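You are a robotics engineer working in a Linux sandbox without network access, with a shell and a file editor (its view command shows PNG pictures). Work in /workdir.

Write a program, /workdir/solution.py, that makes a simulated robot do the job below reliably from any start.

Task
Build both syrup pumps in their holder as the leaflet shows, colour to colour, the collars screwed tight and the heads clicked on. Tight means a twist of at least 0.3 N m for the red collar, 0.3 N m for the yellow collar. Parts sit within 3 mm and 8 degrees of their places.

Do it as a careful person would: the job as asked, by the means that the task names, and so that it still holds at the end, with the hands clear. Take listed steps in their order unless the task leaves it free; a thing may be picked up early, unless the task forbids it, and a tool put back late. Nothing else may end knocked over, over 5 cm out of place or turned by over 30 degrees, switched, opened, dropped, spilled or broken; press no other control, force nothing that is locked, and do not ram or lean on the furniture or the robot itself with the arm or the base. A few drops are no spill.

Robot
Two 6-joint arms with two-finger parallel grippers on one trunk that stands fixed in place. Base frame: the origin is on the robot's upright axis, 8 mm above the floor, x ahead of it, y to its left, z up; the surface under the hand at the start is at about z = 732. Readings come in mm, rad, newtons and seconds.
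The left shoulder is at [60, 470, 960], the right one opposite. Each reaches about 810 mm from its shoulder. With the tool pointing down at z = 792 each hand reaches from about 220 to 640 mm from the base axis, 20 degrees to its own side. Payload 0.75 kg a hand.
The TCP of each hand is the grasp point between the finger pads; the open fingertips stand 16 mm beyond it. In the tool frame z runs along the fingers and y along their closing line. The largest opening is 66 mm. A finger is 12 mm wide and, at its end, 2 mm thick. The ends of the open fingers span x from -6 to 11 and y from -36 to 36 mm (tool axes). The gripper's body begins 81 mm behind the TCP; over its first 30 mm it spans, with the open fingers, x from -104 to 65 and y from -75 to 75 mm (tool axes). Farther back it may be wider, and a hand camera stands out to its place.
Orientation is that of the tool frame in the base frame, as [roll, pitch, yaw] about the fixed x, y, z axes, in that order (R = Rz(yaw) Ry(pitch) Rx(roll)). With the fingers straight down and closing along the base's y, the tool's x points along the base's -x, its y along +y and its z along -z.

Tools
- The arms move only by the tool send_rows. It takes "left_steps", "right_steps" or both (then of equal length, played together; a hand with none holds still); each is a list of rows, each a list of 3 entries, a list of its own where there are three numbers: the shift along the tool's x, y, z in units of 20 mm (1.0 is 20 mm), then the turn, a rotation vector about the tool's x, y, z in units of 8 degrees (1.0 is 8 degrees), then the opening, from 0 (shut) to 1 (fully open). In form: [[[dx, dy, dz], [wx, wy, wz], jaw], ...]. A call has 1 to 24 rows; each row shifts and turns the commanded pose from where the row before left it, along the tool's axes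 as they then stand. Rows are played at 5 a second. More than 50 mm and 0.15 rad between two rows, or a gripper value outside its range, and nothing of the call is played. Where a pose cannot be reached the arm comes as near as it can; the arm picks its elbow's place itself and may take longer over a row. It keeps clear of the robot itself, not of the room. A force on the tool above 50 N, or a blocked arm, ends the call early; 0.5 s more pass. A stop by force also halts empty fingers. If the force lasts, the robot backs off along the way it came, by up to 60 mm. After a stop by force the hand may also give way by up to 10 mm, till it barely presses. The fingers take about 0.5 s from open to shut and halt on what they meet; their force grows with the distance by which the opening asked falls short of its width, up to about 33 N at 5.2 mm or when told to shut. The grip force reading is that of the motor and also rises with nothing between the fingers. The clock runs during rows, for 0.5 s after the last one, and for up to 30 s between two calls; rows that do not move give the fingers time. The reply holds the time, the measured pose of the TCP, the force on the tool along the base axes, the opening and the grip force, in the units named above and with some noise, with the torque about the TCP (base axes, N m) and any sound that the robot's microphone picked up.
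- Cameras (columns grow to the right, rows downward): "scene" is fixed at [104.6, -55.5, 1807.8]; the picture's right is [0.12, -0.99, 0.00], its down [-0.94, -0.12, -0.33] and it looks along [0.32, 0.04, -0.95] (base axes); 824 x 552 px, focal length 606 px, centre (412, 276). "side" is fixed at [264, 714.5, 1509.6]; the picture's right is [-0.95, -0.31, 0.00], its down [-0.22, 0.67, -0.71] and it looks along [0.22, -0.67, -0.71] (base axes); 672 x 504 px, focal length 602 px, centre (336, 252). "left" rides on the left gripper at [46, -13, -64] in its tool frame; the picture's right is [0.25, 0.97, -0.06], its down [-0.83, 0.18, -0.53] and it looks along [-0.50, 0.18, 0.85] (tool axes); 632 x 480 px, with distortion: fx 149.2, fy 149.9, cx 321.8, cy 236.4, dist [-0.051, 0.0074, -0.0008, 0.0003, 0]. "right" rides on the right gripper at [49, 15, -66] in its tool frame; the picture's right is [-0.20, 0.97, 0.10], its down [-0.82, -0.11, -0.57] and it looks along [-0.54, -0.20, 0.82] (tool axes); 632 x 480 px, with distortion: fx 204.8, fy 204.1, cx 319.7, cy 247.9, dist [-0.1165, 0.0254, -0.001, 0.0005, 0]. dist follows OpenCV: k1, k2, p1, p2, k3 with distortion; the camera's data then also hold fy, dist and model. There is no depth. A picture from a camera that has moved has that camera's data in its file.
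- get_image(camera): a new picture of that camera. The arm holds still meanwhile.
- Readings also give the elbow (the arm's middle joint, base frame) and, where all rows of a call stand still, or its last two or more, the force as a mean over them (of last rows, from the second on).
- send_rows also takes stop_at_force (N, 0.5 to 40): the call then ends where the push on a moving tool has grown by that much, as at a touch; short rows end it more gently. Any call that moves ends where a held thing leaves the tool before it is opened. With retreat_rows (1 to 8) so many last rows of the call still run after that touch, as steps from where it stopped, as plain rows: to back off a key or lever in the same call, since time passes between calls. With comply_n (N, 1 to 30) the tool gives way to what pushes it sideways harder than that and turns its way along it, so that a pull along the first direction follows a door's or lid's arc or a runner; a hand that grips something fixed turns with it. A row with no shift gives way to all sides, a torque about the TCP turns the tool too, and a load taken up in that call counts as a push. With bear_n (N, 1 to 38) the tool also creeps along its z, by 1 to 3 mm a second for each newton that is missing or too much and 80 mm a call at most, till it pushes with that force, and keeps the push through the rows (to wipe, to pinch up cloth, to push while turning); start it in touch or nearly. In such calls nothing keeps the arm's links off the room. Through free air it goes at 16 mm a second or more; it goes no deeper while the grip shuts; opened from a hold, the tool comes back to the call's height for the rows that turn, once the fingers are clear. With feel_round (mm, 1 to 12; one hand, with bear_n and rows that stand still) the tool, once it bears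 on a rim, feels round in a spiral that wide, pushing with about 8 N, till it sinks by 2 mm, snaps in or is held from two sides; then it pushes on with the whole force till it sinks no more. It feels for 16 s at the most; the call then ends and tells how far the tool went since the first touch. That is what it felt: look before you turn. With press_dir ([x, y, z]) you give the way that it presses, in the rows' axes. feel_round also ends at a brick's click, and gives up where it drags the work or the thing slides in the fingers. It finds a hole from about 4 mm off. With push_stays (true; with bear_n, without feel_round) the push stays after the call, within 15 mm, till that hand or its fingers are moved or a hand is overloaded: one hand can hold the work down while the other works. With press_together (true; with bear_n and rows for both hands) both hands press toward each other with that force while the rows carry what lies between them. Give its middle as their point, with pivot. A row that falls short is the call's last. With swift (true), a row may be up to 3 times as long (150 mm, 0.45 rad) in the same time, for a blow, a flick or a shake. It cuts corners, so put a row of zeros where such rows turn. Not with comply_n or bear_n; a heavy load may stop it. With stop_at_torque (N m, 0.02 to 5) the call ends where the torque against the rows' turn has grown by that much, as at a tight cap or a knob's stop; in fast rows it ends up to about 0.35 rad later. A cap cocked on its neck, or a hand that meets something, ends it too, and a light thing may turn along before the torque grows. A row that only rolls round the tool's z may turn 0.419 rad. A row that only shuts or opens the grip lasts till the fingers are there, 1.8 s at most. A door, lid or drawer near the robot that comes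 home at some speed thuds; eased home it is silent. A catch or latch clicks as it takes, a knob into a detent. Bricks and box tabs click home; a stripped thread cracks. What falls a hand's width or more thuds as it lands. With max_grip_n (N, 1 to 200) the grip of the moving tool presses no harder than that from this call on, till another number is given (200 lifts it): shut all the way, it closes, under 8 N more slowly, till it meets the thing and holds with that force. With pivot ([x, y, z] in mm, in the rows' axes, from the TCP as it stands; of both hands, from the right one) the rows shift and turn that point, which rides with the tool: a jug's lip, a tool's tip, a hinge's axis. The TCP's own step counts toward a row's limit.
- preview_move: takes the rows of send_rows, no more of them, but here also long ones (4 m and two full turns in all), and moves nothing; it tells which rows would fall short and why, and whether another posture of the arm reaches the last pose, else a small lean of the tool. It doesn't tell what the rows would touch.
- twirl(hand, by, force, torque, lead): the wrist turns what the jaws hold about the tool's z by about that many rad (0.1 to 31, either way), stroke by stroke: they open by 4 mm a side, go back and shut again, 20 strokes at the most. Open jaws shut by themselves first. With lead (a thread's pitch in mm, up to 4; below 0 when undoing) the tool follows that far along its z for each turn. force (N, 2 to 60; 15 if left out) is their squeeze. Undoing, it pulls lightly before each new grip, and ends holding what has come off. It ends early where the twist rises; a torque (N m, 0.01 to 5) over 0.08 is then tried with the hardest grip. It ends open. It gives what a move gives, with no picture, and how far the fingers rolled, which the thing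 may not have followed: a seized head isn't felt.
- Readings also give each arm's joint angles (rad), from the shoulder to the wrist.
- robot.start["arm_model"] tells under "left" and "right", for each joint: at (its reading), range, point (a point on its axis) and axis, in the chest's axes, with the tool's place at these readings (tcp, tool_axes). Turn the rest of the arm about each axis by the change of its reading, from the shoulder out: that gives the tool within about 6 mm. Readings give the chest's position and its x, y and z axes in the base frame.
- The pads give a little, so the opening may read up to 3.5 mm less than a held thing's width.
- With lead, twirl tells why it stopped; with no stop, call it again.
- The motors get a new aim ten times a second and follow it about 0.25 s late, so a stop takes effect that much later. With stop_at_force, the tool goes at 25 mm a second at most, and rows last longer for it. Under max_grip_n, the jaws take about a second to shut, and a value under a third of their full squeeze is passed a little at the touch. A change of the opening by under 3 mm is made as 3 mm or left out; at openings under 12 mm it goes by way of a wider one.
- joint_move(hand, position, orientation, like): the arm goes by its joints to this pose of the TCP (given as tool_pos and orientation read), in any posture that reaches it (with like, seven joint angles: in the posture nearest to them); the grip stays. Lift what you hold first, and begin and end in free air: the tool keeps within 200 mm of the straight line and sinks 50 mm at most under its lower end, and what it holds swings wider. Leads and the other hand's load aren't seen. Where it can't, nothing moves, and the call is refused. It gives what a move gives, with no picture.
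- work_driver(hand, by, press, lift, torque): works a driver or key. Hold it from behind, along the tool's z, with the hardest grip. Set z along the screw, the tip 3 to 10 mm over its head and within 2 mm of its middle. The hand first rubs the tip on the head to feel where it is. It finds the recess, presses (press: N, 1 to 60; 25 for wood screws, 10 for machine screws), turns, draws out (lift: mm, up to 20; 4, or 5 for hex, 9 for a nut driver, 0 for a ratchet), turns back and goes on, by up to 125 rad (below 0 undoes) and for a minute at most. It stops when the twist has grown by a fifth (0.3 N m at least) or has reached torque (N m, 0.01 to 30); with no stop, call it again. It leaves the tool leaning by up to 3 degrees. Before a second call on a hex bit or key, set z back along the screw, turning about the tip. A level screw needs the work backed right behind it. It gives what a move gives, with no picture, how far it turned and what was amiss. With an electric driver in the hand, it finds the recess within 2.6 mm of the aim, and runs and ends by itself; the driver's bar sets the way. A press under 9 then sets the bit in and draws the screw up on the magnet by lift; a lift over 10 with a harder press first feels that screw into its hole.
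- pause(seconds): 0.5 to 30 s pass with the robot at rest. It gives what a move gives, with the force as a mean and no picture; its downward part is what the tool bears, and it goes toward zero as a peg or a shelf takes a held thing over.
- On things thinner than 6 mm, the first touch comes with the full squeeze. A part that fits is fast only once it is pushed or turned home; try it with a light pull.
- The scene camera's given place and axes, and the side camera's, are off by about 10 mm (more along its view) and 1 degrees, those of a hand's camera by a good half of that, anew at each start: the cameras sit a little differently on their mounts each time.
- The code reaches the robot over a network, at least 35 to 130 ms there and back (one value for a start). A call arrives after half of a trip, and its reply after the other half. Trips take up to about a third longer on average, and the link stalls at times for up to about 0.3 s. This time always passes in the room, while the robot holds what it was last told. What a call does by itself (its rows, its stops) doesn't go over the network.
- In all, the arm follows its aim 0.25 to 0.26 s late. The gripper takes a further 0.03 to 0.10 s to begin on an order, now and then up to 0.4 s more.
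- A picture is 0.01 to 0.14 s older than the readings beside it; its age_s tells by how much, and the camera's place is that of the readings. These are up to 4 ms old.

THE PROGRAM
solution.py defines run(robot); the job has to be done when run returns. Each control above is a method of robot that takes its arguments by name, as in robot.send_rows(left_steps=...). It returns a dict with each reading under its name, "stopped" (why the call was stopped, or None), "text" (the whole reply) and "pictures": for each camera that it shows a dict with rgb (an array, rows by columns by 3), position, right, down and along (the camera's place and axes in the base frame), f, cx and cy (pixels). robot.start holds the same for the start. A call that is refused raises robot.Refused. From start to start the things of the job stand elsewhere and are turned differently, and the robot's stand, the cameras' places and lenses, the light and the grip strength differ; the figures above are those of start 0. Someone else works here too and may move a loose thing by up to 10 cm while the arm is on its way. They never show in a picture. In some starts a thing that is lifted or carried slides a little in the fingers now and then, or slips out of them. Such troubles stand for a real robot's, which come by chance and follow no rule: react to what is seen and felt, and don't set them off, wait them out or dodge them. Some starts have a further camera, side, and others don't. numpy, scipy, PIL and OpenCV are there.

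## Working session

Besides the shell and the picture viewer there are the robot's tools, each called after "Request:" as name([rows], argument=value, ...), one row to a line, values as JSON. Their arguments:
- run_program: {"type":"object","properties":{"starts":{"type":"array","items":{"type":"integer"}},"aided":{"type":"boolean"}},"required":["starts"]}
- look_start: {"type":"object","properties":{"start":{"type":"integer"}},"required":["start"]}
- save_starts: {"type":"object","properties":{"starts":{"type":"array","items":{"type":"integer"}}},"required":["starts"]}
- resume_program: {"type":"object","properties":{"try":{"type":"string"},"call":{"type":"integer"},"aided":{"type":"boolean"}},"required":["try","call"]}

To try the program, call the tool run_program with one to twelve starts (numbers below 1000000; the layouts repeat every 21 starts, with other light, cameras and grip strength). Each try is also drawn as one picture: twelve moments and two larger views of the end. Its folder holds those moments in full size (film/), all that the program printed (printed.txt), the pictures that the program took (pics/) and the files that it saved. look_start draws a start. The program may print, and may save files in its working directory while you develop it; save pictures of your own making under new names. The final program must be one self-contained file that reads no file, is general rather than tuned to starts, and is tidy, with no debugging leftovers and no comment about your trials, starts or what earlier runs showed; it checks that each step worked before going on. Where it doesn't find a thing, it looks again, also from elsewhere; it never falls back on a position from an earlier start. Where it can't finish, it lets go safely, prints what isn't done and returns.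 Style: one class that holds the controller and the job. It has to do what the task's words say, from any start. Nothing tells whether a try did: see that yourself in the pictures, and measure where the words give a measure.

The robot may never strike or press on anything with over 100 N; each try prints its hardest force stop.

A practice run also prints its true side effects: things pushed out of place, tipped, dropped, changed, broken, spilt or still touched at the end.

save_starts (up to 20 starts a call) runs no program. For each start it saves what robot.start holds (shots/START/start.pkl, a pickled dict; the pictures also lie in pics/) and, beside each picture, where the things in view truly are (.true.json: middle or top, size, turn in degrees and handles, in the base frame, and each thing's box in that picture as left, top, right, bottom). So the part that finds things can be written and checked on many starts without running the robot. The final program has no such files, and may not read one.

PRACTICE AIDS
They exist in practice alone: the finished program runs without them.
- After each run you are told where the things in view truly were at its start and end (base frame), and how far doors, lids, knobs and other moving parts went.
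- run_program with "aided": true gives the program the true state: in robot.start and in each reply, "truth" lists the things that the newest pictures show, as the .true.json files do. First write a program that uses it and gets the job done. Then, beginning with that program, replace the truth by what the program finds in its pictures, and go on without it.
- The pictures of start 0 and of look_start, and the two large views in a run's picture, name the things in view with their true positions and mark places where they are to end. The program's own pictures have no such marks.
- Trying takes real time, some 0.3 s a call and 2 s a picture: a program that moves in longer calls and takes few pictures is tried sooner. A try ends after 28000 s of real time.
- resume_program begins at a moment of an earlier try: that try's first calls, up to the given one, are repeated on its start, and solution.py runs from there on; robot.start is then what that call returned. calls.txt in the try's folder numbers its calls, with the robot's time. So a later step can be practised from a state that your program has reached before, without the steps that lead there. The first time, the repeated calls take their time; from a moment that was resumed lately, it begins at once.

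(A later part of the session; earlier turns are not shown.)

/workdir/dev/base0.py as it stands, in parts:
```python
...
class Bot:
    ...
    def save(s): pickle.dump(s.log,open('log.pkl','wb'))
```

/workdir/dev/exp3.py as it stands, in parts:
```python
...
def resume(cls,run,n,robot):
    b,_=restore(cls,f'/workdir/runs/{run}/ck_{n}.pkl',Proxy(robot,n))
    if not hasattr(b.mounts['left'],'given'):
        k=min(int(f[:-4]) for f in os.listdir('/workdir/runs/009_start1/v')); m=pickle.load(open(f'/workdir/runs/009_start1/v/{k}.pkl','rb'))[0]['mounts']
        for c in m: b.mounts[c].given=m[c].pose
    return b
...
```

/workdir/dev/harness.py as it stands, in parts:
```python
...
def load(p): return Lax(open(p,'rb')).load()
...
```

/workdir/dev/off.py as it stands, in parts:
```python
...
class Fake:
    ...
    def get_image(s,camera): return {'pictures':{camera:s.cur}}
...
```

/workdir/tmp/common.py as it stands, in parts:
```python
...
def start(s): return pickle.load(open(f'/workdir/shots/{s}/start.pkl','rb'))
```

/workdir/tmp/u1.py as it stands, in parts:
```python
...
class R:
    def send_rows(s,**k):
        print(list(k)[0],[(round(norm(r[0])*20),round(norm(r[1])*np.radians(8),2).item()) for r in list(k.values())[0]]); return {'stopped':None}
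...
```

```bash
cd /workdir && cat dev/stub.py dev/harness.py dev/resume.json dev/lg.sh; python - <<'E'
from PIL import Image
names=['133_right','135_right','150_scene','168_right','170_right','178_right']
W=Image.new('RGB',(632*3,480*2))
for i,n in enumerate(names):
    im=Image.open(f'runs/043_start123/pics/{n}.png').convert('RGB')
    if 'scene' in n: im=im.crop((450,100,766,340)).resize((632,480))
    W.paste(im,((i%3)*632,(i//3)*480))
W.resize((1422,720)).save('/tmp/m.png')
E
```

```text
import sys
sys.path.insert(0,'/workdir/dev')
from harness import main
def run(robot):
    main(robot)
"""dev wrapper: logging, checkpoints, truth"""
import os; os.environ['OPENBLAS_NUM_THREADS']='1'
import sys,pickle,time,re,json,traceback; sys.path[:0]=['/workdir/dev','/workdir/tmp']
from off import *
cv2.setNumThreads(1)
class Proxy:
    def __init__(s,r,n=0): s.r=r; s.n=n; s.start=r.start; s.Refused=r.Refused; s.truth=r.start.get('truth') or []; s.rgb=None; s.known=[]
    def __getattr__(s,name):
        f=getattr(s.r,name)
        def g(**kw):
            s.n+=1; out=f(**kw)
            if name=='get_image': s.truth=out.get('truth') or []; s.rgb=out['pictures'][kw['camera']]['rgb']; s.known=s.truth+s.known[:150]
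            else:
                if out.get('stopped'): print(f'  [{s.n}] STOP',out['stopped'])
                ex=[l for l in out['text'].split('\n') if not re.match(r'(left|right)(_| joints allow)|time_s|chest|stops so far|stopped in',l) and l.strip()]
                ex=[l for l in ex if not re.match(r'\d+ rows? (was |were )?played\.?$|Done\.?$',l)]
                if ex and s.verbose: print(f'  [{s.n}]',' | '.join(ex)[:400])
            return out
        return g
    verbose=True
def dump(b,path,**extra):
    d={k:v for k,v in b.__dict__.items() if k not in('robot','lenses','reply','views')}
    pickle.dump((d,{k:Record(**{a:x for a,x in vars(l).items() if a!='rays'}) for k,l in b.lenses.items()},extra),open(path,'wb'))
class Lax(pickle.Unpickler):
    def find_class(s,m,n): return type('Old',(),{'__new__':lambda c,*a:0}) if n=='Part' else super().find_class(m,n)
def load(p): return Lax(open(p,'rb')).load()
def restore(cls,path,robot=None):
    d,L,extra=load(path); b=cls.__new__(cls); b.__dict__.update(d); b.robot=robot; b.views=[]
    b.lenses={k:make_lens(dict(rgb=np.zeros((l.size[1],l.size[0])),dist=l.dist,f=l.focal[0],fy=l.focal[1],cx=l.centre[0]+.5,cy=l.centre[1]+.5)) for k,l in L.items()}
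    for t in b.things+b.missing: vars(t).setdefault('doubt',0); vars(t).setdefault('sought',0)
    vars(b).setdefault('knocks',0); vars(b).setdefault('mishaps',[])
    return b,extra
class Dev(PumpBuilder):
    def checkpoint(s,tag=''):
        dump(s,f'ck_{s.robot.n}.pkl'); s.say('CHECKPOINT',tag)
    def snap(s,camera):
        v=super().snap(camera); v.n=s.robot.n; os.makedirs('v',exist_ok=True)
        cv2.imwrite(f'v/{v.n}.jpg',s.robot.rgb[...,::-1],[cv2.IMWRITE_JPEG_QUALITY,97,cv2.IMWRITE_JPEG_SAMPLING_FACTOR,cv2.IMWRITE_JPEG_SAMPLING_FACTOR_444])
        dump(s,f'v/{v.n}.pkl',camera=camera,joints=v.joints,widths=v.widths); return v
    def centre(s,t):
        m=model(t.kind,t.colour); return apply(s.pose_of(t),m.middle*s.scale)-s.stand.pose[:3,3]
    def err(s,t):
        c=s.centre(t); T=[x for x in s.robot.truth if t.kind in x['name']]
        return (min(T,key=lambda x:norm(x['centre']-c)),c) if T else (None,c)
    def tr(s,t):
        x,c=s.err(t); P=s.pose_of(t)
        out=f"{t.kind} at {P[:3,3].round(1)} ax {np.degrees(np.arcsin(P[:2,2])).round(1)}"+(f' yaw {np.degrees(yaw_of(P)):.0f}' if t.kind in('head','bottle') else '')
        return out+(f" ERR {(x['centre']-c).round(1)}"+(f" tyaw {x['yaw']}" if t.kind in('head','bottle') else '') if x else '')
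    def say(s,*a): print(f'[{s.robot.n} {s.reply["time_s"]:.0f}s]',*a)
    def look(s,t,*arms,**k):
        s.tries=[]; before=t.pose; r=super().look(t,*arms,**k); d=untwist(inverse(before)@t.pose)
        s.say(f'  look{len(arms)} {r:.2f}',np.round(s.tries,2).tolist(),s.tr(t),f'moved {norm(d[:3]):.1f} {np.degrees(norm(d[3:])):.1f}'); return r
    tries=[]
    def confirm(s,*a):
        r=super().confirm(*a); s.tries.append(r); return r
    def find(s,t,V,nd):
        s.tries=[]; r=super().find(t,V,nd)
        if len(V)>1: s.robot.truth=list(s.robot.known); s.say(f'find {r:.2f}',s.tr(t) if r else t.kind+' MISSING')
        return r
    def plan(s,t,c,direct=True):
        t0=time.time(); r=super().plan(t,c,direct); s.say('plan',t.kind,c,f'{r.merit:.1f}',r.arm.hand,f'tilt {np.degrees(np.arccos(-r.tool[2,2])):.0f} g{r.grip.level}',None if r.stopover is None else untwist(r.stopover),f'{time.time()-t0:.1f}s'); return r
    def set_jaws(s,a,o,**k):
        super().set_jaws(a,o,**k)
        if o==0: s.say('  grip',a.width,s.reply[a.hand+'_grasp_force'])
    def settle(s,a,T,point=PAD,**k):
        n=s.robot.n; e0=apply(s.tool(a),point)-apply(T,point); super().settle(a,T,point,**k); s.say('  settle',e0.round(1),'->',(apply(s.tool(a),point)-apply(T,point)).round(1),s.robot.n-n)
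    trace=None
    drops={}; drop_at=None
    def bring(s,a,*x,**k):
        if s.drops.get(a.held.kind): s.drop_at=s.drops[a.held.kind].pop(0)
        return super().bring(a,*x,**k)
    def play(s,a,path,*x,**k):
        if s.drop_at is not None and a.held and len(path)>5:
            f=s.drop_at; s.drop_at=None; super().play(a,path[:max(1,int(f*len(path)))]); s.say('!! DROP',s.tr(a.held))
            w=a.opening; a.opening=min(a.width+14,66); super().play(a,[a.aim]); a.opening=w; super().play(a,[a.aim])
            s.take_command(a); raise RuntimeError('the held thing left the tool (test)')
        try: super().play(a,path,*x,**k)
        finally:
            if s.trace is not None: s.trace.append((s.tool(a)[2,3],a.force[2]))
    def lower(s,a,end,*x,**k):
        s.trace=[]; r=super().lower(a,end,*x,**k); s.say('  lower',*[f'{z-end[2,3]:.1f}/{f:.0f}N' for z,f in s.trace],'xy',(s.tool(a)-end)[:2,3].round(1)); s.trace=None; return r
    def press(s,a,*x):
        s.trace=[]; z0=s.tool(a)[2,3]; r=super().press(a,*x); s.say('  press',*[f'{z-z0:.1f}/{f:.0f}N' for z,f in s.trace]); s.trace=None; return r
    def stroke(s,a,c,T,span,tw):
        n=len(tw); r=super().stroke(a,c,T,span,tw); s.say('  stroke',a.hand,f'{np.degrees(r):.0f}',*[int(100*x) for x in tw[n:]],'w',a.width,'off',(s.tool(a)-s.tool(a,a.aim))[:3,3].round(1)); return r
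    def vantage(s,a,*x):
        r=super().vantage(a,*x)
        if not r: s.say('  no vantage',a.hand)
        return r
    def is_inside(s,k,c,*arms):
        r=super().is_inside(k,c,*arms); s.say('PEEK' if r else '!! PEEK',k,c,r); return r
    resumed=False
    def survey(s):
        if not s.resumed: super().survey(); s.say('scale',round(s.scale,3),s.all_of('holder')[0].colour)
    def attempt(s,k,c,n):
        s.checkpoint(f'{k} {c} {n}'); super().attempt(k,c,n)
    def look_for(s,t):
        s.say('!! look_for',t.kind,t.pose[:3,3].round()); super().look_for(t)
def main(robot,cls=Dev):
    import resource
    out=sys.stdout; sys.stdout=open('log.txt','w',buffering=1); st=os.getcwd().split('start')[-1]
    try:
        if robot.start['time_s']>1:
            path=json.load(open('/workdir/dev/resume.json'))[st]; b,_=restore(cls,path,Proxy(robot,int(path.split('_')[-1][:-4]))); b.resumed=True; b.take_readings(robot.start)
        else: b=cls(Proxy(robot)); b.drops=json.load(open('/workdir/dev/inject.json')).get(st,{})
        b.build()
    except Exception: traceback.print_exc(file=sys.stdout)
    u=resource.getrusage(0); print('END cpu',round(u.ru_utime),'MB',u.ru_maxrss//1000); sys.stdout=out
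def load_view(run,n,cls=None):
    b,e=restore(cls or PumpBuilder,f'{run}/v/{n}.pkl'); return b,view_of(b,run,n)
def view_of(b,run,n):
    e=load(f'{run}/v/{n}.pkl')[2]; rgb=np.ascontiguousarray(cv2.imread(f'{run}/v/{n}.jpg')[...,::-1]); v=Record(lens=b.lenses[e['camera']],rgb=rgb,n=n,shaded=None,**e)
    v.image,v.table=develop(rgb,v.lens,b.camera_pose(v)); v.hues=classify(v.image,v.table); v.images=(v.image,tint(v.image)); return v
{"41":"/workdir/runs/032_start41/ck_69.pkl"}
# lg.sh RUN_START from to
awk -v b=$2 -v c=$3 '{ if(match($0,/^ *\[([0-9]+)/)){s=substr($0,RSTART,RLENGTH); gsub(/[^0-9]/,"",s); n=s+0}; if(n>=b&&n<=c) print}' /workdir/runs/${1/_/_start}/log.txt | tr -s ' ' | cut -c1-${4:-200}
```

View /tmp/m.png

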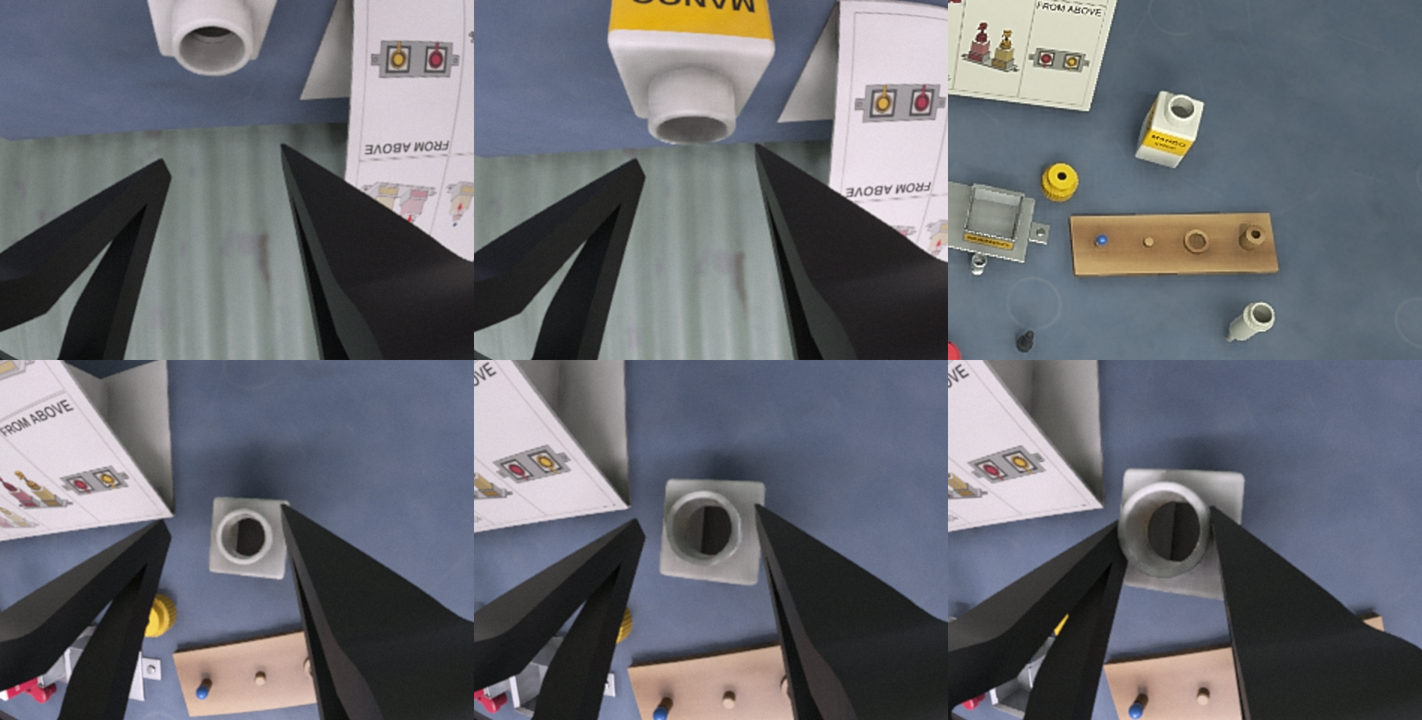

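```bash
cd /workdir && cp dev/sol.py dev/final_043.py && cp dev/stub.py solution.py && cat src/10_geometry.py | sed -n 1,183p
```

```text
"""Builds two syrup pumps in their holder.

The parts are found by drawing models of them into the pictures.  One Kalman filter holds the
parts' poses together with the errors of the arms and cameras, so every picture also calibrates
the robot.  Poses are 4x4 matrices in mm, in the base's axes with z = 0 on the table top.
"""
import itertools
from collections import Counter, namedtuple
from contextlib import suppress
from functools import lru_cache
from types import SimpleNamespace as Record

import cv2
import numpy as np
from scipy.linalg import block_diag
from scipy.spatial import ConvexHull, cKDTree
from scipy.spatial.transform import Rotation

F32 = np.float32
X, Y, Z = np.eye(3)
norm = np.linalg.norm


# ---------------------------------------------------------------- poses

def shift(*vector):
    pose = np.eye(4)
    pose[:3, 3] = np.ravel(vector)
    return pose


def turn(axis, angle):
    """Rotation about axis 0, 1 or 2; an array of angles gives an array of poses."""
    pose = np.tile(np.eye(4), np.shape(angle) + (1, 1))
    a, b = (axis + 1) % 3, (axis + 2) % 3
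    pose[..., a, a] = pose[..., b, b] = np.cos(angle)
    pose[..., b, a] = np.sin(angle)
    pose[..., a, b] = -np.sin(angle)
    return pose


def twist(six):
    pose = shift(six[:3])
    pose[:3, :3] = cv2.Rodrigues(np.asarray(six[3:6], float))[0]
    return pose


def untwist(pose):
    return np.r_[pose[:3, 3], Rotation.from_matrix(pose[:3, :3]).as_rotvec()]


def inverse(pose):
    return np.linalg.inv(pose)


def apply(pose, points):
    points = np.asarray(points, float)
    if points.ndim == 1:
        return pose[..., :3, :3] @ points + pose[..., :3, 3]
    return points @ np.swapaxes(pose[..., :3, :3], -1, -2) + pose[..., None, :3, 3]


def adjoint(pose):
    """Carries a small twist from a frame into that frame's parent."""
    x, y, z = pose[:3, 3]
    out = np.zeros((6, 6))
    out[:3, :3] = out[3:, 3:] = pose[:3, :3]
    out[:3, 3:] = np.array([[0, -z, y], [z, 0, -x], [-y, x, 0]]) @ pose[:3, :3]
    return out


def between(start, end, shares):
    """Poses along the straight way from start to end."""
    step = untwist(inverse(start) @ end)
    return np.array([start @ twist(step * share) for share in shares])


def stations(start, end, step):
    """Poses from after start to end that are at most step apart, a turn counting as an arc."""
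    gap = untwist(inverse(start) @ end)
    count = int(max(norm(gap[:3]), 330 * norm(gap[3:])) / step) + 1
    return between(start, end, np.arange(1, count + 1) / count)


def yaw_of(pose):
    return np.arctan2(pose[1, 0] - pose[0, 1], pose[0, 0] + pose[1, 1])


def wrap(angle):
    return (angle + np.pi) % (2 * np.pi) - np.pi


def corners(low, high):
    return np.array(list(itertools.product(*zip(low, high))), float)


# ---------------------------------------------------------------- arm kinematics

SHOULDERS = {'left': (60, 470, 960), 'right': (60, -470, 960)}
UPPER_ARM, FOREARM, WRIST_TO_TCP = (59.55, 0, 300), 300, 199.7
DOWN = turn(1, np.pi)
FLANGE = shift(WRIST_TO_TCP, 0, 0) @ turn(1, np.pi / 2)
JOINTS = [(np.eye(4), 2), (np.eye(4), 1), (shift(UPPER_ARM) @ turn(1, -np.pi / 2), 1),
          (shift(FOREARM, 0, 0), 0), (np.eye(4), 1), (np.eye(4), 0)]
JOINT_LOW = np.array([-2.0, -1.2, 0.4, -2.8, 0.14, -2.8])    # short of stops and singularities
JOINT_HIGH = np.array([2.0, 1.22, 2.8, 2.8, 2.08, 2.8])
STIFFNESS = np.array([43, 300, 400, 10, 37, 10.4]) * 1000    # N mm per rad
JOINT_SETS = np.array(list(itertools.product((0, 1), repeat=6)))
JOG_COSTS = np.array([0.1, 1.1, 0.9, 0.1, 0.2, 0.05])        # how coarsely each joint steps
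PAD = np.array([3.5, 0, 11])                                 # where the fingers hold, tool frame


def link_poses(joints):
    """The six links and the tool, from the shoulder, for one posture or an array of them."""
    poses = [np.eye(4)]
    for k, (offset, axis) in enumerate(JOINTS):
        poses.append(poses[-1] @ offset @ turn(axis, joints[..., k]))
    return poses[1:] + [poses[-1] @ FLANGE]


def solve_joints(tool):
    """Elbow-up joint angles for tool poses given from the shoulder."""
    x, y, z = np.moveaxis(apply(tool, -WRIST_TO_TCP * Z), -1, 0)
    upper, lean = norm(UPPER_ARM), np.arctan2(UPPER_ARM[0], UPPER_ARM[2])
    span = np.clip(np.sqrt(x * x + y * y + z * z), 50, upper + FOREARM - 0.01)
    waist = np.arctan2(y, x)
    shoulder = (np.arctan2(np.hypot(x, y), z) - lean
                - np.arccos((upper ** 2 + span ** 2 - FOREARM ** 2) / (2 * upper * span)))
    elbow = lean + np.arccos((span ** 2 - upper ** 2 - FOREARM ** 2) / (2 * upper * FOREARM))
    rest = turn(1, np.pi / 2 - shoulder - elbow) @ turn(2, -waist) @ tool @ inverse(FLANGE)
    return np.stack([waist, shoulder, elbow, np.arctan2(rest[..., 1, 0], -rest[..., 2, 0]),
                     np.arccos(np.clip(rest[..., 0, 0], -1, 1)),
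                     np.arctan2(rest[..., 0, 1], rest[..., 0, 2])], -1)


def jacobian(joints, point):
    """Shift of a point of the tool and turn of the tool for each joint, in the base's axes."""
    poses = link_poses(joints)
    spot = apply(poses[-1], point)
    return np.array([np.r_[np.cross(pose[:3, axis], spot - pose[:3, 3]), pose[:3, axis]]
                     for pose, (_, axis) in zip(poses, JOINTS)]).T


def sharpened(joints, tool, lever):
    """Rounded joint readings improved by a tool pose whose turns count as at this lever."""
    now, weights = link_poses(joints)[-1], np.repeat((1, lever), 3)
    rates = weights[:, None] * jacobian(joints, np.zeros(3))
    error = weights * np.r_[(tool - now)[:3, 3], untwist(tool @ inverse(now))[3:]]
    return joints + np.linalg.solve(rates.T @ rates + 100 ** 2 * np.eye(6), rates.T @ error)


def joint_lag(joints, way):
    """How far each soft joint trails its command, by weight and by friction against its way."""
    poses = link_poses(joints)
    masses = [(1, 0.8, 0.7 * np.array(UPPER_ARM)), (2, 0.85, 180 * X), (5, 0.7, 90 * X + 8 * Z)]
    load = np.array([sum(np.cross(apply(poses[link], at) - poses[k][:3, 3], -0.00981 * kg * Z)
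                         @ poses[k][:3, axis] for link, kg, at in masses if link >= k)
                     for k, (_, axis) in enumerate(JOINTS)])
    friction = np.array([1.6, 3.4 + 1.4 * abs(load[1]), 7.5, 2.4, 4.0, 2.0])
    return (friction * way - load * [0, 2.95, 1.8, 15, 5, 0]) / 1000


def paced(path, step):
    """Resamples a joint path into rows of at most step mm that start and end gently."""
    path = np.array(path)
    tools = link_poses(path)[-1]
    lengths = np.maximum.reduce([norm(np.diff(tools[:, :3, 3], axis=0), axis=1),
                                 230 * norm(np.diff(tools[:, :3, :3], axis=0), axis=(1, 2)),
                                 200 * abs(np.diff(path, axis=0)).max(1)])
    along = np.r_[0, np.cumsum(lengths + 1e-6)]
    for count in itertools.count(1):
        rows = np.arange(count)
        steps = np.minimum(np.minimum(5 + 9 * rows, 1.5 + 3.5 * rows[::-1] ** 1.6), step)
        if steps.sum() >= along[-1]:
            marks = np.cumsum(steps) / steps.sum() * along[-1]
            return list(np.array([np.interp(marks, along, angles) for angles in path.T]).T)


def attitude(heading, tilt):
    """Tool pose about its pads: fingers down, leaning by tilt so that they point to heading."""
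    return turn(2, heading) @ turn(1, -np.asarray(tilt)) @ DOWN @ shift(-PAD)
```

Request:
run_program(starts=[123], aided=true)

```text
start 123: the program ran to its end; ended at 1398 s after 886 calls; force stops 0; side effects: none; picture: runs/044_start123/film.png
truly, at the start (base frame, mm): strawberry bottle middle [308.0, 445.0, 785.0], turned 122.0 degrees; pump barrel middle [272.0, 198.0, 787.0], turned -174.0 degrees; valve ball middle [565.0, 238.0, 762.0], turned -65.0 degrees; pump spring middle [622.0, 294.0, 751.0], turned 83.0 degrees; pump plunger middle [416.0, 305.0, 763.0], turned 79.0 degrees; mango bottle middle [709.0, -188.0, 785.0], turned -92.0 degrees; pump barrel middle [488.0, -322.0, 787.0], turned -164.0 degrees; valve ball middle [549.0, -148.0, 762.0], turned -71.0 degrees; pump spring middle [478.0, -18.0, 751.0], turned 4.0 degrees; pump plunger middle [404.0, -96.0, 763.0], turned 74.0 degrees; red collar middle [606.0, -16.0, 750.0], turned 31.0 degrees; red pump head middle [465.0, 101.0, 747.0], turned -159.0 degrees; yellow collar middle [613.0, -82.0, 750.0], turned -175.0 degrees; yellow pump head middle [256.0, 261.0, 747.0], turned -1.0 degrees; drying rack middle [579.0, -233.0, 754.0], turned -71.0 degrees; drying rack middle [527.0, 319.0, 754.0], turned -65.0 degrees
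truly, at the end (base frame, mm): strawberry bottle middle [528.0, 87.0, 789.0], turned 95.0 degrees; pump barrel middle [528.0, 86.0, 800.0], turned 148.0 degrees; pump spring middle [528.0, 85.0, 817.0], turned 40.0 degrees; pump plunger middle [529.0, 86.0, 860.0], turned 7.0 degrees; mango bottle middle [539.0, -18.0, 789.0], turned -86.0 degrees; pump barrel middle [539.0, -18.0, 800.0], turned 155.0 degrees; valve ball middle [539.0, -18.0, 791.0], turned -26.0 degrees; pump spring middle [539.0, -17.0, 817.0], turned 40.0 degrees; pump plunger middle [539.0, -18.0, 860.0], turned 19.0 degrees; red collar middle [528.0, 87.0, 841.0], turned -24.0 degrees; red pump head middle [515.0, 84.0, 889.0], turned -83.0 degrees; yellow collar middle [539.0, -18.0, 841.0], turned 43.0 degrees; yellow pump head middle [525.0, -19.0, 888.0], turned -84.0 degrees; drying rack middle [526.0, 319.0, 754.0], turned -65.0 degrees
```

```bash
cd /workdir && cp dev/sol.py solution.py && grep -n "STOP\|trying\|!!" runs/044_start123/log.txt | cut -c1-200; bash dev/lg.sh 044_123 68 200
```

```text
32:[65 156s] !! look_for head [257. 283.   0.]
[87 215s] find 0.88 head at [257.1 283.3 0.2] ax [ 0. -0.1] yaw 89 ERR [-1. -8.7 0.8] tyaw -1.0
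[87 215s] plan bottle red -1.5 left tilt 15 g88 None 0.1s
[89 222s] look1 0.73 [0.73] bottle at [307.6 454.6 0.1] ax [-0. -0.6] yaw 33 ERR [ 0.4 -9.1 1. ] tyaw 122.0 moved 0.2 0.2
[91 224s] look1 0.73 [0.73] bottle at [307.9 454.4 0.1] ax [-0.1 -0.5] yaw 33 ERR [ 0.2 -9. 0.9] tyaw 122.0 moved 0.3 0.2
[93 227s] settle [-0.6 -0.2 -0.2] -> [-0.6 -0.2 -0.2] 0
[94 228s] grip 32.7 33.3
[96 230s] look1 0.71 [0.71] bottle at [308.1 454.8 25.6] ax [-0.5 -0.2] yaw 33 ERR [ 0.4 -8.6 0.5] tyaw 123.0 moved 0.8 0.6
[101 242s] look2 0.66 [0.66] bottle at [530.2 98. 61.9] ax [ 0.1 -0.2] yaw 6 ERR [ -3.3 -11.8 1.4] tyaw 96.0 moved 0.7 0.2
[105 246s] look2 0.67 [0.67] bottle at [532. 99. 43.2] ax [ 0.1 -0.3] yaw 6 ERR [ -3.1 -11.8 1.1] tyaw 96.0 moved 0.1 0.2
[107 248s] settle [1.1 0.8 1. ] -> [0.2 0.2 1.3] 2
[112 254s] lower 27.3/-1N 19.0/3N 11.5/2N 1.7/2N 0.5/2N xy [ 0. -0.5]
[114 254s] look2 0.71 [0.71] bottle at [531.1 98.2 4.9] ax [ 0.1 -0.4] yaw 6 ERR [ -3.2 -11.9 1.4] tyaw 96.0 moved 0.4 0.3
[118 258s] look2 0.74 [0.74] bottle at [531.5 98.6 4.1] ax [-0.6 -0.3] yaw 6 ERR [ -3. -11.3 1.2] tyaw 96.0 moved 1.0 0.8
[118 258s] CHECKPOINT bottle yellow 1
[118 258s] plan bottle yellow -2.9 right tilt 40 g88 None 0.1s
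[121 269s] look1 0.81 [0.81] bottle at [ 715.8 -174.8 0.1] ax [-0.5 0. ] yaw -1 ERR [ -6.3 -13.2 1.2] tyaw -92.0 moved 0.2 0.1
[123 271s] look1 0.60 [0.6, 0.66] bottle at [ 715.8 -174.6 0.1] ax [-0.5 0.1] yaw -2 ERR [ -6.3 -13.4 1.2] tyaw -92.0 moved 0.2 0.2
[128 277s] settle [ 0.1 -1.2 -0.8] -> [-0.4 -0.1 -0.7] 3
[129 278s] grip 32.4 32.7
[131 280s] look1 0.81 [0.81, 0.76, 0.73] bottle at [ 718.5 -175.2 22.3] ax [-1. -0.2] yaw -3 ERR [ -8.7 -12.7 1. ] tyaw -92.0 moved 3.3 1.3
[135 290s] look2 0.66 [0.66] bottle at [539.7 -7.4 60.1] ax [0.9 0.6] yaw 7 ERR [ -5.5 -12.1 1.3] tyaw -83.0 moved 1.2 0.9
[139 293s] look2 0.70 [0.7] bottle at [542.8 -6.5 42.9] ax [ 0.2 -0.1] yaw 7 ERR [ -5.9 -12.4 1.6] tyaw -84.0 moved 0.3 0.3
[139 293s] settle [ 0.4 -0.2 0.8] -> [ 0.4 -0.2 0.8] 0
[144 300s] lower 29.3/2N 21.6/1N 13.7/1N 6.8/2N 0.5/4N xy [ 0.6 -0.9]
[146 300s] look2 0.71 [0.71, 0.7] bottle at [544.2 -6.5 4.8] ax [-0.8 -0.4] yaw 7 ERR [ -5.5 -12.2 1.7] tyaw -84.0 moved 1.5 1.4
[150 304s] look2 0.71 [0.71] bottle at [543.6 -6.2 4.4] ax [-0.8 0. ] yaw 7 ERR [ -3.9 -11.8 1.2] tyaw -84.0 moved 0.9 0.5
[150 304s] CHECKPOINT barrel red 1
[150 304s] plan barrel red -1.6 left tilt 20 g87.2 None 0.2s
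[150 304s] plan barrel yellow -2.5 right tilt 35 g87.2 None 0.2s
[150 304s] plan barrel red -4.6 right tilt 50 g87.2 None 0.2s
[150 304s] plan barrel yellow -2.6 right tilt 40 g87.2 None 0.2s
[150 304s] plan barrel red -1.6 left tilt 20 g87.2 None 0.2s
[154 319s] look1 0.86 [0.86] barrel at [273.5 206.3 0.2] ax [0. 0.] ERR [-1.5 -8.4 1.1] moved 0.5 0.1
[156 321s] look1 0.75 [0.75] barrel at [273.4 206.4 0.2] ax [-0. -0.] ERR [-1.4 -8.4 1.1] moved 0.1 0.0
[158 324s] settle [ 0.6 0.2 -0.2] -> [ 0.6 0.2 -0.2] 0
[159 325s] grip 30.8 33.3
[161 327s] look1 0.70 [0.7] barrel at [273.2 206.3 25.2] ax [-0.2 0.2] ERR [-2. -8.5 1.1] moved 0.6 0.7
[165 336s] look2 0.66 [0.66] barrel at [530.9 97.9 128. ] ax [-0.1 0.3] ERR [ -3.8 -12.1 1.4] moved 0.2 0.6
[169 341s] look2 0.69 [0.69] barrel at [530.1 97.7 73.1] ax [0.1 0.1] ERR [ -2.2 -11.8 1.3] moved 0.4 0.3
[169 341s] settle [-0.4 -0.4 -0.6] -> [-0.4 -0.4 -0.6] 0
[175 349s] lower 39.3/2N 31.5/3N 22.9/3N 14.0/2N 4.9/2N 0.0/2N xy [ 0.8 -0.3]
[177 349s] look2 0.62 [0.62, 0.64, 0.65] barrel at [532.3 97.6 24.3] ax [-0.1 0.3] ERR [ -3.2 -11.8 2. ] moved 0.6 0.3
[181 352s] look2 0.71 [0.71] barrel at [531.5 98.1 12.3] ax [-0.2 0.2] ERR [ -3.4 -11.3 2. ] moved 0.6 0.3
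[181 352s] CHECKPOINT barrel yellow 1
[181 352s] plan barrel yellow -2.5 right tilt 35 g87.2 None 0.2s
[184 363s] look1 0.70 [0.7] barrel at [ 495. -310.8 0.4] ax [0.2 0.1] ERR [ -7.1 -11.3 1.1] moved 0.3 0.1
[186 366s] look1 0.60 [0.6, 0.64, 0.59] barrel at [ 494.9 -311. 0.3] ax [0.2 0. ] ERR [ -7.1 -11. 1.1] moved 0.2 0.1
[188 369s] settle [-0.1 0.3 -0. ] -> [-0.1 0.3 -0. ] 0
[189 370s] grip 30.5 33.1
[191 372s] look1 0.74 [0.74] barrel at [ 496.1 -311.1 26.7] ax [-0.1 0.3] ERR [ -7.1 -11.1 1.8] moved 0.6 0.2
[195 382s] look2 0.61 [0.61, 0.61, 0.59, 0.59, 0.61, 0.59, 0.02, 0.57, 0.6, 0.58, 0.58] barrel at [545.5 -7.8 129.9] ax [-0.2 0.1] ERR [ -4.3 -12.3 1.6] moved 0.1 0.2
[199 388s] look2 0.66 [0.66] barrel at [541.7 -7. 73.8] ax [ 0.3 -0.1] ERR [ -3.9 -11.9 0.7] moved 0.4 0.3
```

```bash
cd /workdir && cat > solution.py <<'E'
import numpy as np
from scipy.spatial.transform import Rotation as R
def show(tag,r):
    print(tag,r['time_s'],r['right_tool_pos'],r['right_orientation'],'w',r['right_grip_width'],'g',r['right_grasp_force'],'F',r['right_contact_force'],r.get('stopped'))
    for t in r.get('truth') or []:
        if 'mango' in t['name']: print('   ',t['centre'],t['yaw'],t.get('size'))
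def run(robot):
    r=robot.start; show('start',r); print(r['right_joint angles'])
    show('scene',robot.get_image(camera='scene'))
    robot.get_image(camera='side')
    for k in range(6):
        M=R.from_euler('xyz',r['right_orientation']).as_matrix()
        d=M.T@np.array([-3,-1,8.])/20
        r=robot.send_rows(right_steps=[[d.tolist(),[0,0,0],0]]*2); show('up',r)
        if r['stopped']: print(r['text'][-400:])
        show('pic',robot.get_image(camera='right'))
E
```

```text
(no output)
```

Request:
resume_program(try="043_start123", call=153, aided=true)

```text
start 123: the program crashed; ended at 313 s after 1 calls; force stops 0; side effects: sp bottle yellow is still touched; picture: runs/045_start123/film.png
truly, at the start (base frame, mm): strawberry bottle middle [308.0, 445.0, 785.0], turned 122.0 degrees; pump barrel middle [272.0, 198.0, 787.0], turned -174.0 degrees; valve ball middle [565.0, 238.0, 762.0], turned -65.0 degrees; pump spring middle [622.0, 294.0, 751.0], turned 83.0 degrees; pump plunger middle [416.0, 305.0, 763.0], turned 79.0 degrees; mango bottle middle [709.0, -188.0, 785.0], turned -92.0 degrees; pump barrel middle [488.0, -322.0, 787.0], turned -164.0 degrees; valve ball middle [549.0, -148.0, 762.0], turned -71.0 degrees; pump spring middle [478.0, -18.0, 751.0], turned 4.0 degrees; pump plunger middle [404.0, -96.0, 763.0], turned 74.0 degrees; red collar middle [606.0, -16.0, 750.0], turned 31.0 degrees; red pump head middle [465.0, 101.0, 747.0], turned -159.0 degrees; yellow collar middle [613.0, -82.0, 750.0], turned -175.0 degrees; yellow pump head middle [256.0, 261.0, 747.0], turned -1.0 degrees; drying rack middle [579.0, -233.0, 754.0], turned -71.0 degrees; drying rack middle [527.0, 319.0, 754.0], turned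 -65.0 degrees
truly, at the end (base frame, mm): strawberry bottle middle [529.0, 87.0, 789.0], turned 95.0 degrees; pump barrel middle [272.0, 198.0, 787.0], turned -174.0 degrees; valve ball middle [565.0, 238.0, 762.0], turned -65.0 degrees; pump spring middle [622.0, 294.0, 751.0], turned 83.0 degrees; pump plunger middle [416.0, 305.0, 763.0], turned 79.0 degrees; mango bottle middle [705.0, -190.0, 808.0], turned -91.0 degrees; pump barrel middle [488.0, -322.0, 787.0], turned -164.0 degrees; valve ball middle [549.0, -148.0, 762.0], turned -71.0 degrees; pump spring middle [478.0, -18.0, 751.0], turned 4.0 degrees; pump plunger middle [404.0, -96.0, 763.0], turned 74.0 degrees; red collar middle [356.0, -10.0, 750.0], turned 140.0 degrees; red pump head middle [465.0, 101.0, 747.0], turned -159.0 degrees; yellow collar middle [613.0, -82.0, 750.0], turned -175.0 degrees; yellow pump head middle [256.0, 261.0, 747.0], turned -1.0 degrees; drying rack middle [579.0, -233.0, 754.0], turned -71.0 degrees; leaflet middle [780.0, 135.0, 871.0], turned -80.0 degrees
start 313.1 [697.8, -196.8, 854.6] [-3.042, -0.665, 0.038] w 32.4 g 32.5 F [2.6, 1.6, -5.4] None
    [705.0, -190.0, 808.0] -91.0 [53.0, 53.0, 99.0]
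[0.449, 0.969, 0.0, 0.838, -0.243, 0.693, -2.632]
Traceback (most recent call last):
  File "solution.py", line 9, in run
    show('scene',robot.get_image(camera='scene'))
    ~~~~^^^^^^^^^^^^^^^^^^^^^^^^^^^^^^^^^^^^^^^^^
  File "solution.py", line 4, in show
    print(tag,r['time_s'],r['right_tool_pos'],r['right_orientation'],'w',r['right_grip_width'],'g',r['right_grasp_force'],'F',r['right_contact_force'],r.get('stopped'))
              ~^^^^^^^^^^
KeyError: 'time_s'
```

```bash
cd /workdir && cmp dev/sol.py dev/final_043.py && cat > solution.py <<'E'
import numpy as np
from scipy.spatial.transform import Rotation as R
def show(tag,r):
    if 'time_s' in r:
        print(tag,r['time_s'],r['right_tool_pos'],r['right_orientation'],'w',r['right_grip_width'],'g',r['right_grasp_force'],'F',r['right_contact_force'],r.get('stopped'))
    else:
        for t in r.get('truth') or []:
            if 'mango' in t['name']: print('   ',t['centre'],t['yaw'],t.get('size'))
def run(robot):
    r=robot.start; show('start',r)
    show('scene',robot.get_image(camera='scene'))
    robot.get_image(camera='side')
    for k in range(7):
        M=R.from_euler('xyz',r['right_orientation']).as_matrix()
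        d=M.T@np.array([-3,-1,5.])/20
        r=robot.send_rows(right_steps=[[d.tolist(),[0,0,0],0]]*3); show('up',r)
        if r['stopped']: print(r['text'][-400:])
        show('pic',robot.get_image(camera='right'))
E
```

```text
(no output)
```

Request:
resume_program(try="043_start123", call=153, aided=true)

```text
start 123: the program ran to its end; ended at 323 s after 16 calls; force stops 0; side effects: none; picture: runs/046_start123/film.png
truly, at the start (base frame, mm): strawberry bottle middle [308.0, 445.0, 785.0], turned 122.0 degrees; pump barrel middle [272.0, 198.0, 787.0], turned -174.0 degrees; valve ball middle [565.0, 238.0, 762.0], turned -65.0 degrees; pump spring middle [622.0, 294.0, 751.0], turned 83.0 degrees; pump plunger middle [416.0, 305.0, 763.0], turned 79.0 degrees; mango bottle middle [709.0, -188.0, 785.0], turned -92.0 degrees; pump barrel middle [488.0, -322.0, 787.0], turned -164.0 degrees; valve ball middle [549.0, -148.0, 762.0], turned -71.0 degrees; pump spring middle [478.0, -18.0, 751.0], turned 4.0 degrees; pump plunger middle [404.0, -96.0, 763.0], turned 74.0 degrees; red collar middle [606.0, -16.0, 750.0], turned 31.0 degrees; red pump head middle [465.0, 101.0, 747.0], turned -159.0 degrees; yellow collar middle [613.0, -82.0, 750.0], turned -175.0 degrees; yellow pump head middle [256.0, 261.0, 747.0], turned -1.0 degrees; drying rack middle [579.0, -233.0, 754.0], turned -71.0 degrees; drying rack middle [527.0, 319.0, 754.0], turned -65.0 degrees
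truly, at the end (base frame, mm): strawberry bottle middle [529.0, 87.0, 789.0], turned 95.0 degrees; pump barrel middle [272.0, 198.0, 787.0], turned -174.0 degrees; valve ball middle [565.0, 238.0, 762.0], turned -65.0 degrees; pump spring middle [622.0, 294.0, 751.0], turned 83.0 degrees; pump plunger middle [416.0, 305.0, 763.0], turned 79.0 degrees; mango bottle middle [617.0, -128.0, 767.0], turned -139.0 degrees; pump barrel middle [488.0, -322.0, 787.0], turned -164.0 degrees; valve ball middle [547.0, -148.0, 762.0], turned -70.0 degrees; pump spring middle [478.0, -18.0, 751.0], turned 4.0 degrees; pump plunger middle [404.0, -96.0, 763.0], turned 74.0 degrees; red collar middle [356.0, -10.0, 750.0], turned 140.0 degrees; red pump head middle [465.0, 101.0, 747.0], turned -159.0 degrees; yellow collar middle [609.0, -45.0, 750.0], turned -166.0 degrees; yellow pump head middle [256.0, 261.0, 747.0], turned -1.0 degrees; drying rack middle [578.0, -233.0, 754.0], turned -70.0 degrees; leaflet middle [780.0, 135.0, 871.0], turned -80.0 degrees
start 313.1 [697.9, -197.0, 854.7] [-3.042, -0.665, 0.038] w 32.4 g 33.1 F [2.7, 1.8, -5.3] None
    [705.0, -190.0, 808.0] -91.0 [53.0, 53.0, 99.0]
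up 314.7 [691.0, -200.1, 874.9] [-3.037, -0.672, 0.037] w 32.4 g 32.2 F [13.8, 6.1, -3.2] None
    [699.0, -193.0, 828.0] -91.0 [53.0, 53.0, 99.0]
up 316.1 [682.4, -203.8, 892.4] [-3.03, -0.681, 0.035] w 33.2 g 0.0 F [11.9, 6.2, -1.6] None
    [651.0, -151.0, 792.0] -115.0 [53.0, 53.0, 99.0]
up 317.4 [681.9, -204.2, 894.3] [-3.03, -0.683, 0.035] w 0.0 g 23.2 F [-0.8, -0.4, -1.4] stopped in row 1 (right hand): the held thing left the tool; the commanded pose is now the measured one
0
right_grasp_force: 23.2
right_joint angles: [0.449, 0.824, 0.0, 0.988, -0.246, 0.668, -2.627]
right_elbow: [295.1, -357.1, 1119.9]
right joints allow a turn about the tool's z of: [5.585, -0.349]
chest position: [0.0, -0.0, 959.9]
chest axes: [[1.0, 0.0, 0.0], [0.0, 1.0, 0.0], [0.0, 0.0, 1.0]]
stopped in row 1 (right hand): the held thing left the tool; the commanded pose is now the measured one
    [617.0, -128.0, 767.0] -139.0 [53.0, 53.0, 99.0]
up 318.7 [674.3, -208.3, 896.9] [-3.04, -0.669, 0.038] w 0.0 g 23.2 F [10.7, 5.4, -2.1] None
    [617.0, -128.0, 767.0] -139.0 [53.0, 53.0, 99.0]
up 320.1 [664.4, -211.5, 911.9] [-3.04, -0.67, 0.04] w 0.0 g 22.9 F [10.3, 5.2, -1.9] None
    [617.0, -128.0, 767.0] -139.0 [53.0, 53.0, 99.0]
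up 321.5 [656.0, -215.4, 929.0] [-3.04, -0.672, 0.038] w 0.0 g 22.8 F [10.2, 4.8, -1.7] None
    [617.0, -128.0, 767.0] -139.0 [53.0, 53.0, 99.0]
up 322.9 [647.1, -217.7, 943.0] [-3.041, -0.67, 0.038] w 0.0 g 23.6 F [8.7, 4.5, -1.5] None
    [617.0, -128.0, 767.0] -139.0 [53.0, 53.0, 99.0]
```

```bash
cd /workdir && python - <<'E'
s=open('dev/harness.py').read()
s=s.replace("if robot.start['time_s']>1:","if robot.start['time_s']>1 and st in json.load(open('/workdir/dev/resume.json')):")
open('dev/harness.py','w').write(s)
E
cp dev/stub.py solution.py; tail -3 runs/046_start123/calls.txt; grep -n "def __init__" -A32 src/40_estimate.py
```

```text
167 321.7 s get_image
168 322.9 s send_rows
169 323.0 s get_image
4:    def __init__(self, robot):
5-        self.robot = robot
6-        self.clicked = False                                 # the held head has snapped on
7-        self.knocks = 0                                      # moves that ended against something
8-        self.mishaps = []                                    # the tool poses at setbacks
9-        self.scale = 1.0                                     # the parts' size against the models
10-        self.cover = np.array([[0.05 ** 2]])                 # covariance of the scale and the nodes
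11-        self.nodes = []
12-        # A thing is either known or missing.  arm: what holds it.  pump: what it is fitted to.
13-        # doubt: how many views in a row lacked it.  sought: how often it was looked for in vain.
14-        self.things = []
15-        self.missing = [
16-            self.add_node(np.eye(4), np.zeros(6), kind=kind,
17-                          colour=colour if looks.hue is None or kind == 'holder' else None,
18-                          arm=None, pump=None, doubt=0, sought=0)
19-            for kind, looks in LOOKS.items()
20-            for colour in COLOURS[:1 if kind in ('holder', 'leaflet') else 2]]
21-        self.table = None
22-        self.lenses = {}
23-        self.mounts = {}
24-        self.stand = self.add_node(shift(-TABLE_HEIGHT * Z), [0, 0, 9, 0, 0, 0])
25-        self.arms = {hand: self.make_arm(hand) for hand in SHOULDERS}
26-        self.take_readings(robot.start)
27-        for name in ('scene', *SHOULDERS):
28-            picture = (robot.start['pictures'].get(name)
29-                       or robot.get_image(camera=name)['pictures'][name])
30-            self.lenses[name] = make_lens(picture)
31-            if name in self.arms:
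32-                pose, spread = inverse(self.arms[name].read) @ given_pose(picture), (5, 0.01)
33-            else:
34-                pose, spread = given_pose(picture), (11, 0.018)
35-            self.mounts[name] = self.add_node(pose, np.repeat(spread, 3), given=pose)
36-
```

Request:
resume_program(try="046_start123", call=168, aided=true)

```text
start 123: the program ran to its end; ended at 954 s after 226 calls; force stops 0; side effects: none; picture: runs/047_start123/film.png
truly, at the start (base frame, mm): strawberry bottle middle [308.0, 445.0, 785.0], turned 122.0 degrees; pump barrel middle [272.0, 198.0, 787.0], turned -174.0 degrees; valve ball middle [565.0, 238.0, 762.0], turned -65.0 degrees; pump spring middle [622.0, 294.0, 751.0], turned 83.0 degrees; pump plunger middle [416.0, 305.0, 763.0], turned 79.0 degrees; mango bottle middle [709.0, -188.0, 785.0], turned -92.0 degrees; pump barrel middle [488.0, -322.0, 787.0], turned -164.0 degrees; valve ball middle [549.0, -148.0, 762.0], turned -71.0 degrees; pump spring middle [478.0, -18.0, 751.0], turned 4.0 degrees; pump plunger middle [404.0, -96.0, 763.0], turned 74.0 degrees; red collar middle [606.0, -16.0, 750.0], turned 31.0 degrees; red pump head middle [465.0, 101.0, 747.0], turned -159.0 degrees; yellow collar middle [613.0, -82.0, 750.0], turned -175.0 degrees; yellow pump head middle [256.0, 261.0, 747.0], turned -1.0 degrees; drying rack middle [579.0, -233.0, 754.0], turned -71.0 degrees; drying rack middle [527.0, 319.0, 754.0], turned -65.0 degrees
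truly, at the end (base frame, mm): strawberry bottle middle [529.0, 87.0, 789.0], turned 95.0 degrees; pump barrel middle [272.0, 198.0, 787.0], turned -174.0 degrees; valve ball middle [565.0, 238.0, 762.0], turned -65.0 degrees; pump spring middle [622.0, 294.0, 751.0], turned 83.0 degrees; pump plunger middle [416.0, 305.0, 763.0], turned 79.0 degrees; mango bottle middle [617.0, -128.0, 767.0], turned -139.0 degrees; pump barrel middle [488.0, -322.0, 787.0], turned -164.0 degrees; valve ball middle [547.0, -148.0, 762.0], turned -70.0 degrees; pump spring middle [478.0, -18.0, 751.0], turned 4.0 degrees; pump plunger middle [404.0, -96.0, 763.0], turned 74.0 degrees; red collar middle [356.0, -10.0, 750.0], turned 140.0 degrees; red pump head middle [465.0, 101.0, 747.0], turned -159.0 degrees; yellow collar middle [609.0, -45.0, 750.0], turned -166.0 degrees; yellow pump head middle [256.0, 261.0, 747.0], turned -1.0 degrees; drying rack middle [527.0, 319.0, 754.0], turned -65.0 degrees
```

```bash
cd /workdir && cp dev/sol.py solution.py; bash dev/lg.sh 047_123 0 130 170 | head -60; python - <<'E'
from PIL import Image
import glob
f=sorted(glob.glob('runs/047_start123/pics/*scene.png'))[2]
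Image.open(f).crop((380,130,740,370)).resize((1080,720),Image.LANCZOS).save('/tmp/m.png')
E
```

```text
[42 413s] find 0.55 holder at [536.1 70. 0.4] ax [ 0. -0.1]
[42 413s] find 0.71 rack at [520.2 354.8 -0.1] ax [-0.1 -0.1] ERR [ 6.8 -35.7 1.7]
[42 413s] find 0.72 rack at [ 588.9 -195.7 -0.3] ax [-0.1 -0.1] ERR [-10.8 -37.3 2. ]
[42 413s] find 1.00 leaflet at [684. 158.8 1. ] ax [ 0.3 -0. ] ERR [ -3.8 -45.1 -3.3]
[42 413s] find 0.70 bottle at [531. 122.4 3.7] ax [-0.4 -0.2] yaw 6 ERR [ -1.6 -35.2 1.5] tyaw 95.0
[42 413s] find 0.61 bottle at [ 659.1 -125. 31. ] ax [-43.7 46.3] yaw 150 ERR [ -7.9 -38.9 1.2] tyaw -139.0
[42 413s] find 0.81 collar at [360.8 20.4 0.1] ax [ 0. -0.1] ERR [ -4.8 -30.4 0.9]
[42 413s] find 0.81 collar at [615.6 -6.7 -0.2] ax [-0. -0.] ERR [ -6.6 -38.3 1.3]
[42 413s] find 0.85 head at [472.8 121.4 -0.2] ax [0. 0.1] yaw -67 ERR [ -2.4 -32.9 1.6] tyaw -159.0
[42 413s] find 0.67 head at [252. 302.3 -0.1] ax [ 0. -0.] yaw 91 ERR [ 3.8 -27.6 1.5] tyaw -1.0
[42 413s] find 0.68 barrel at [270.6 225.3 -0.1] ax [ 0. -0.] ERR [ 1.4 -27.3 1.4]
[42 413s] find 0.47 barrel at [ 502.3 -287.8 -0.1] ax [0. 0.] ERR [-14.3 -34.2 1.5]
[42 413s] find 0.76 plunger at [411.4 337.6 0.2] ax [-0.1 -0. ] ERR [ 4.6 -32.5 1.4]
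[42 413s] find 0.75 plunger at [412.5 -64.4 0. ] ax [-0. 0.1] ERR [ -8.5 -31.7 1.6]
[42 413s] find 0.75 ball at [562.1 275. 21.1] ax [-0. -0.] ERR [ 2.9 -37. 0.6]
[42 413s] find 0.74 ball at [ 556.8 -112.4 21. ] ax [-0. -0.] ERR [ -9.8 -35.6 0.8]
[42 413s] find 0.65 spring at [483.9 16.2 -0. ] ax [0.1 0. ] ERR [ -5.9 -34.2 1.6]
[42 413s] find 0.65 spring at [618.2 333. -0. ] ax [0. 0.1] ERR [ 3.7 -39. 1.5]
[42 413s] scale 1.055 red
[42 413s] CHECKPOINT bottle red 1
[42 413s] plan bottle yellow -inf left tilt 91 g88 [312. -76. 0. 0. 0. 0.] 1.5s
red bottle: no hand can take the bottle as it lies; trying again
[42 413s] CHECKPOINT bottle red 2
[42 413s] !! look_for bottle [ 659. -125. 31.]
[58 477s] find 0.65 bottle at [ 659.6 -125.3 30.3] ax [-43.2 46.8] yaw 146 ERR [ -8.7 -38.8 2.1] tyaw -139.0
[58 477s] plan bottle yellow -inf left tilt 91 g88 [312. -76. 0. 0. 0. 0.] 1.6s
red bottle: no hand can take the bottle as it lies; trying again
[58 477s] CHECKPOINT bottle red 3
[58 477s] !! look_for bottle [ 660. -125. 30.]
[72 516s] find 0.66 bottle at [ 659.7 -125.3 30.4] ax [-43.2 46.8] yaw 147 ERR [ -8.7 -38.8 2.4] tyaw -139.0
[72 516s] plan bottle yellow -inf left tilt 90 g88 [314. -78. 0. 0. 0. 0.] 1.6s
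red bottle: no hand can take the bottle as it lies; trying again
[72 516s] CHECKPOINT bottle red 4
[72 516s] !! look_for bottle [ 660. -125. 30.]
[86 553s] find 0.66 bottle at [ 659.5 -125.3 30.4] ax [-43.3 46.7] yaw 147 ERR [ -8.5 -38.7 2.2] tyaw -139.0
[86 553s] plan bottle yellow -inf left tilt 90 g88 [314. -78. 0. 0. 0. 0.] 1.8s
red bottle: no hand can take the bottle as it lies; trying again
[86 553s] CHECKPOINT bottle red 5
[86 553s] !! look_for bottle [ 659. -125. 30.]
[100 594s] find 0.67 bottle at [ 659.5 -125.3 30.3] ax [-43.2 46.8] yaw 146 ERR [ -8.6 -38.7 2.3] tyaw -139.0
[100 594s] plan bottle yellow -inf left tilt 90 g88 [314. -78. 0. 0. 0. 0.] 1.8s
red bottle: no hand can take the bottle as it lies; trying again
[100 594s] CHECKPOINT bottle red 6
[100 594s] !! look_for bottle [ 659. -125. 30.]
[114 634s] find 0.68 bottle at [ 659.6 -125.3 30.5] ax [-43.2 46.8] yaw 147 ERR [ -8.7 -38.8 2.3] tyaw -139.0
[114 634s] plan bottle yellow -inf left tilt 90 g88 [314. -78. 0. 0. 0. 0.] 1.8s
red bottle: no hand can take the bottle as it lies; trying again
[114 634s] CHECKPOINT bottle red 7
[114 634s] !! look_for bottle [ 660. -125. 30.]
[128 674s] find 0.67 bottle at [ 659.4 -125.4 30.5] ax [-43.2 46.8] yaw 147 ERR [ -8.4 -38.7 2.2] tyaw -139.0
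[128 674s] plan bottle yellow -inf left tilt 90 g88 [314. -78. 0. 0. 0. 0.] 1.8s
red bottle: no hand can take the bottle as it lies; trying again
[128 674s] CHECKPOINT bottle red 8
[128 674s] !! look_for bottle [ 659. -125. 30.]
```

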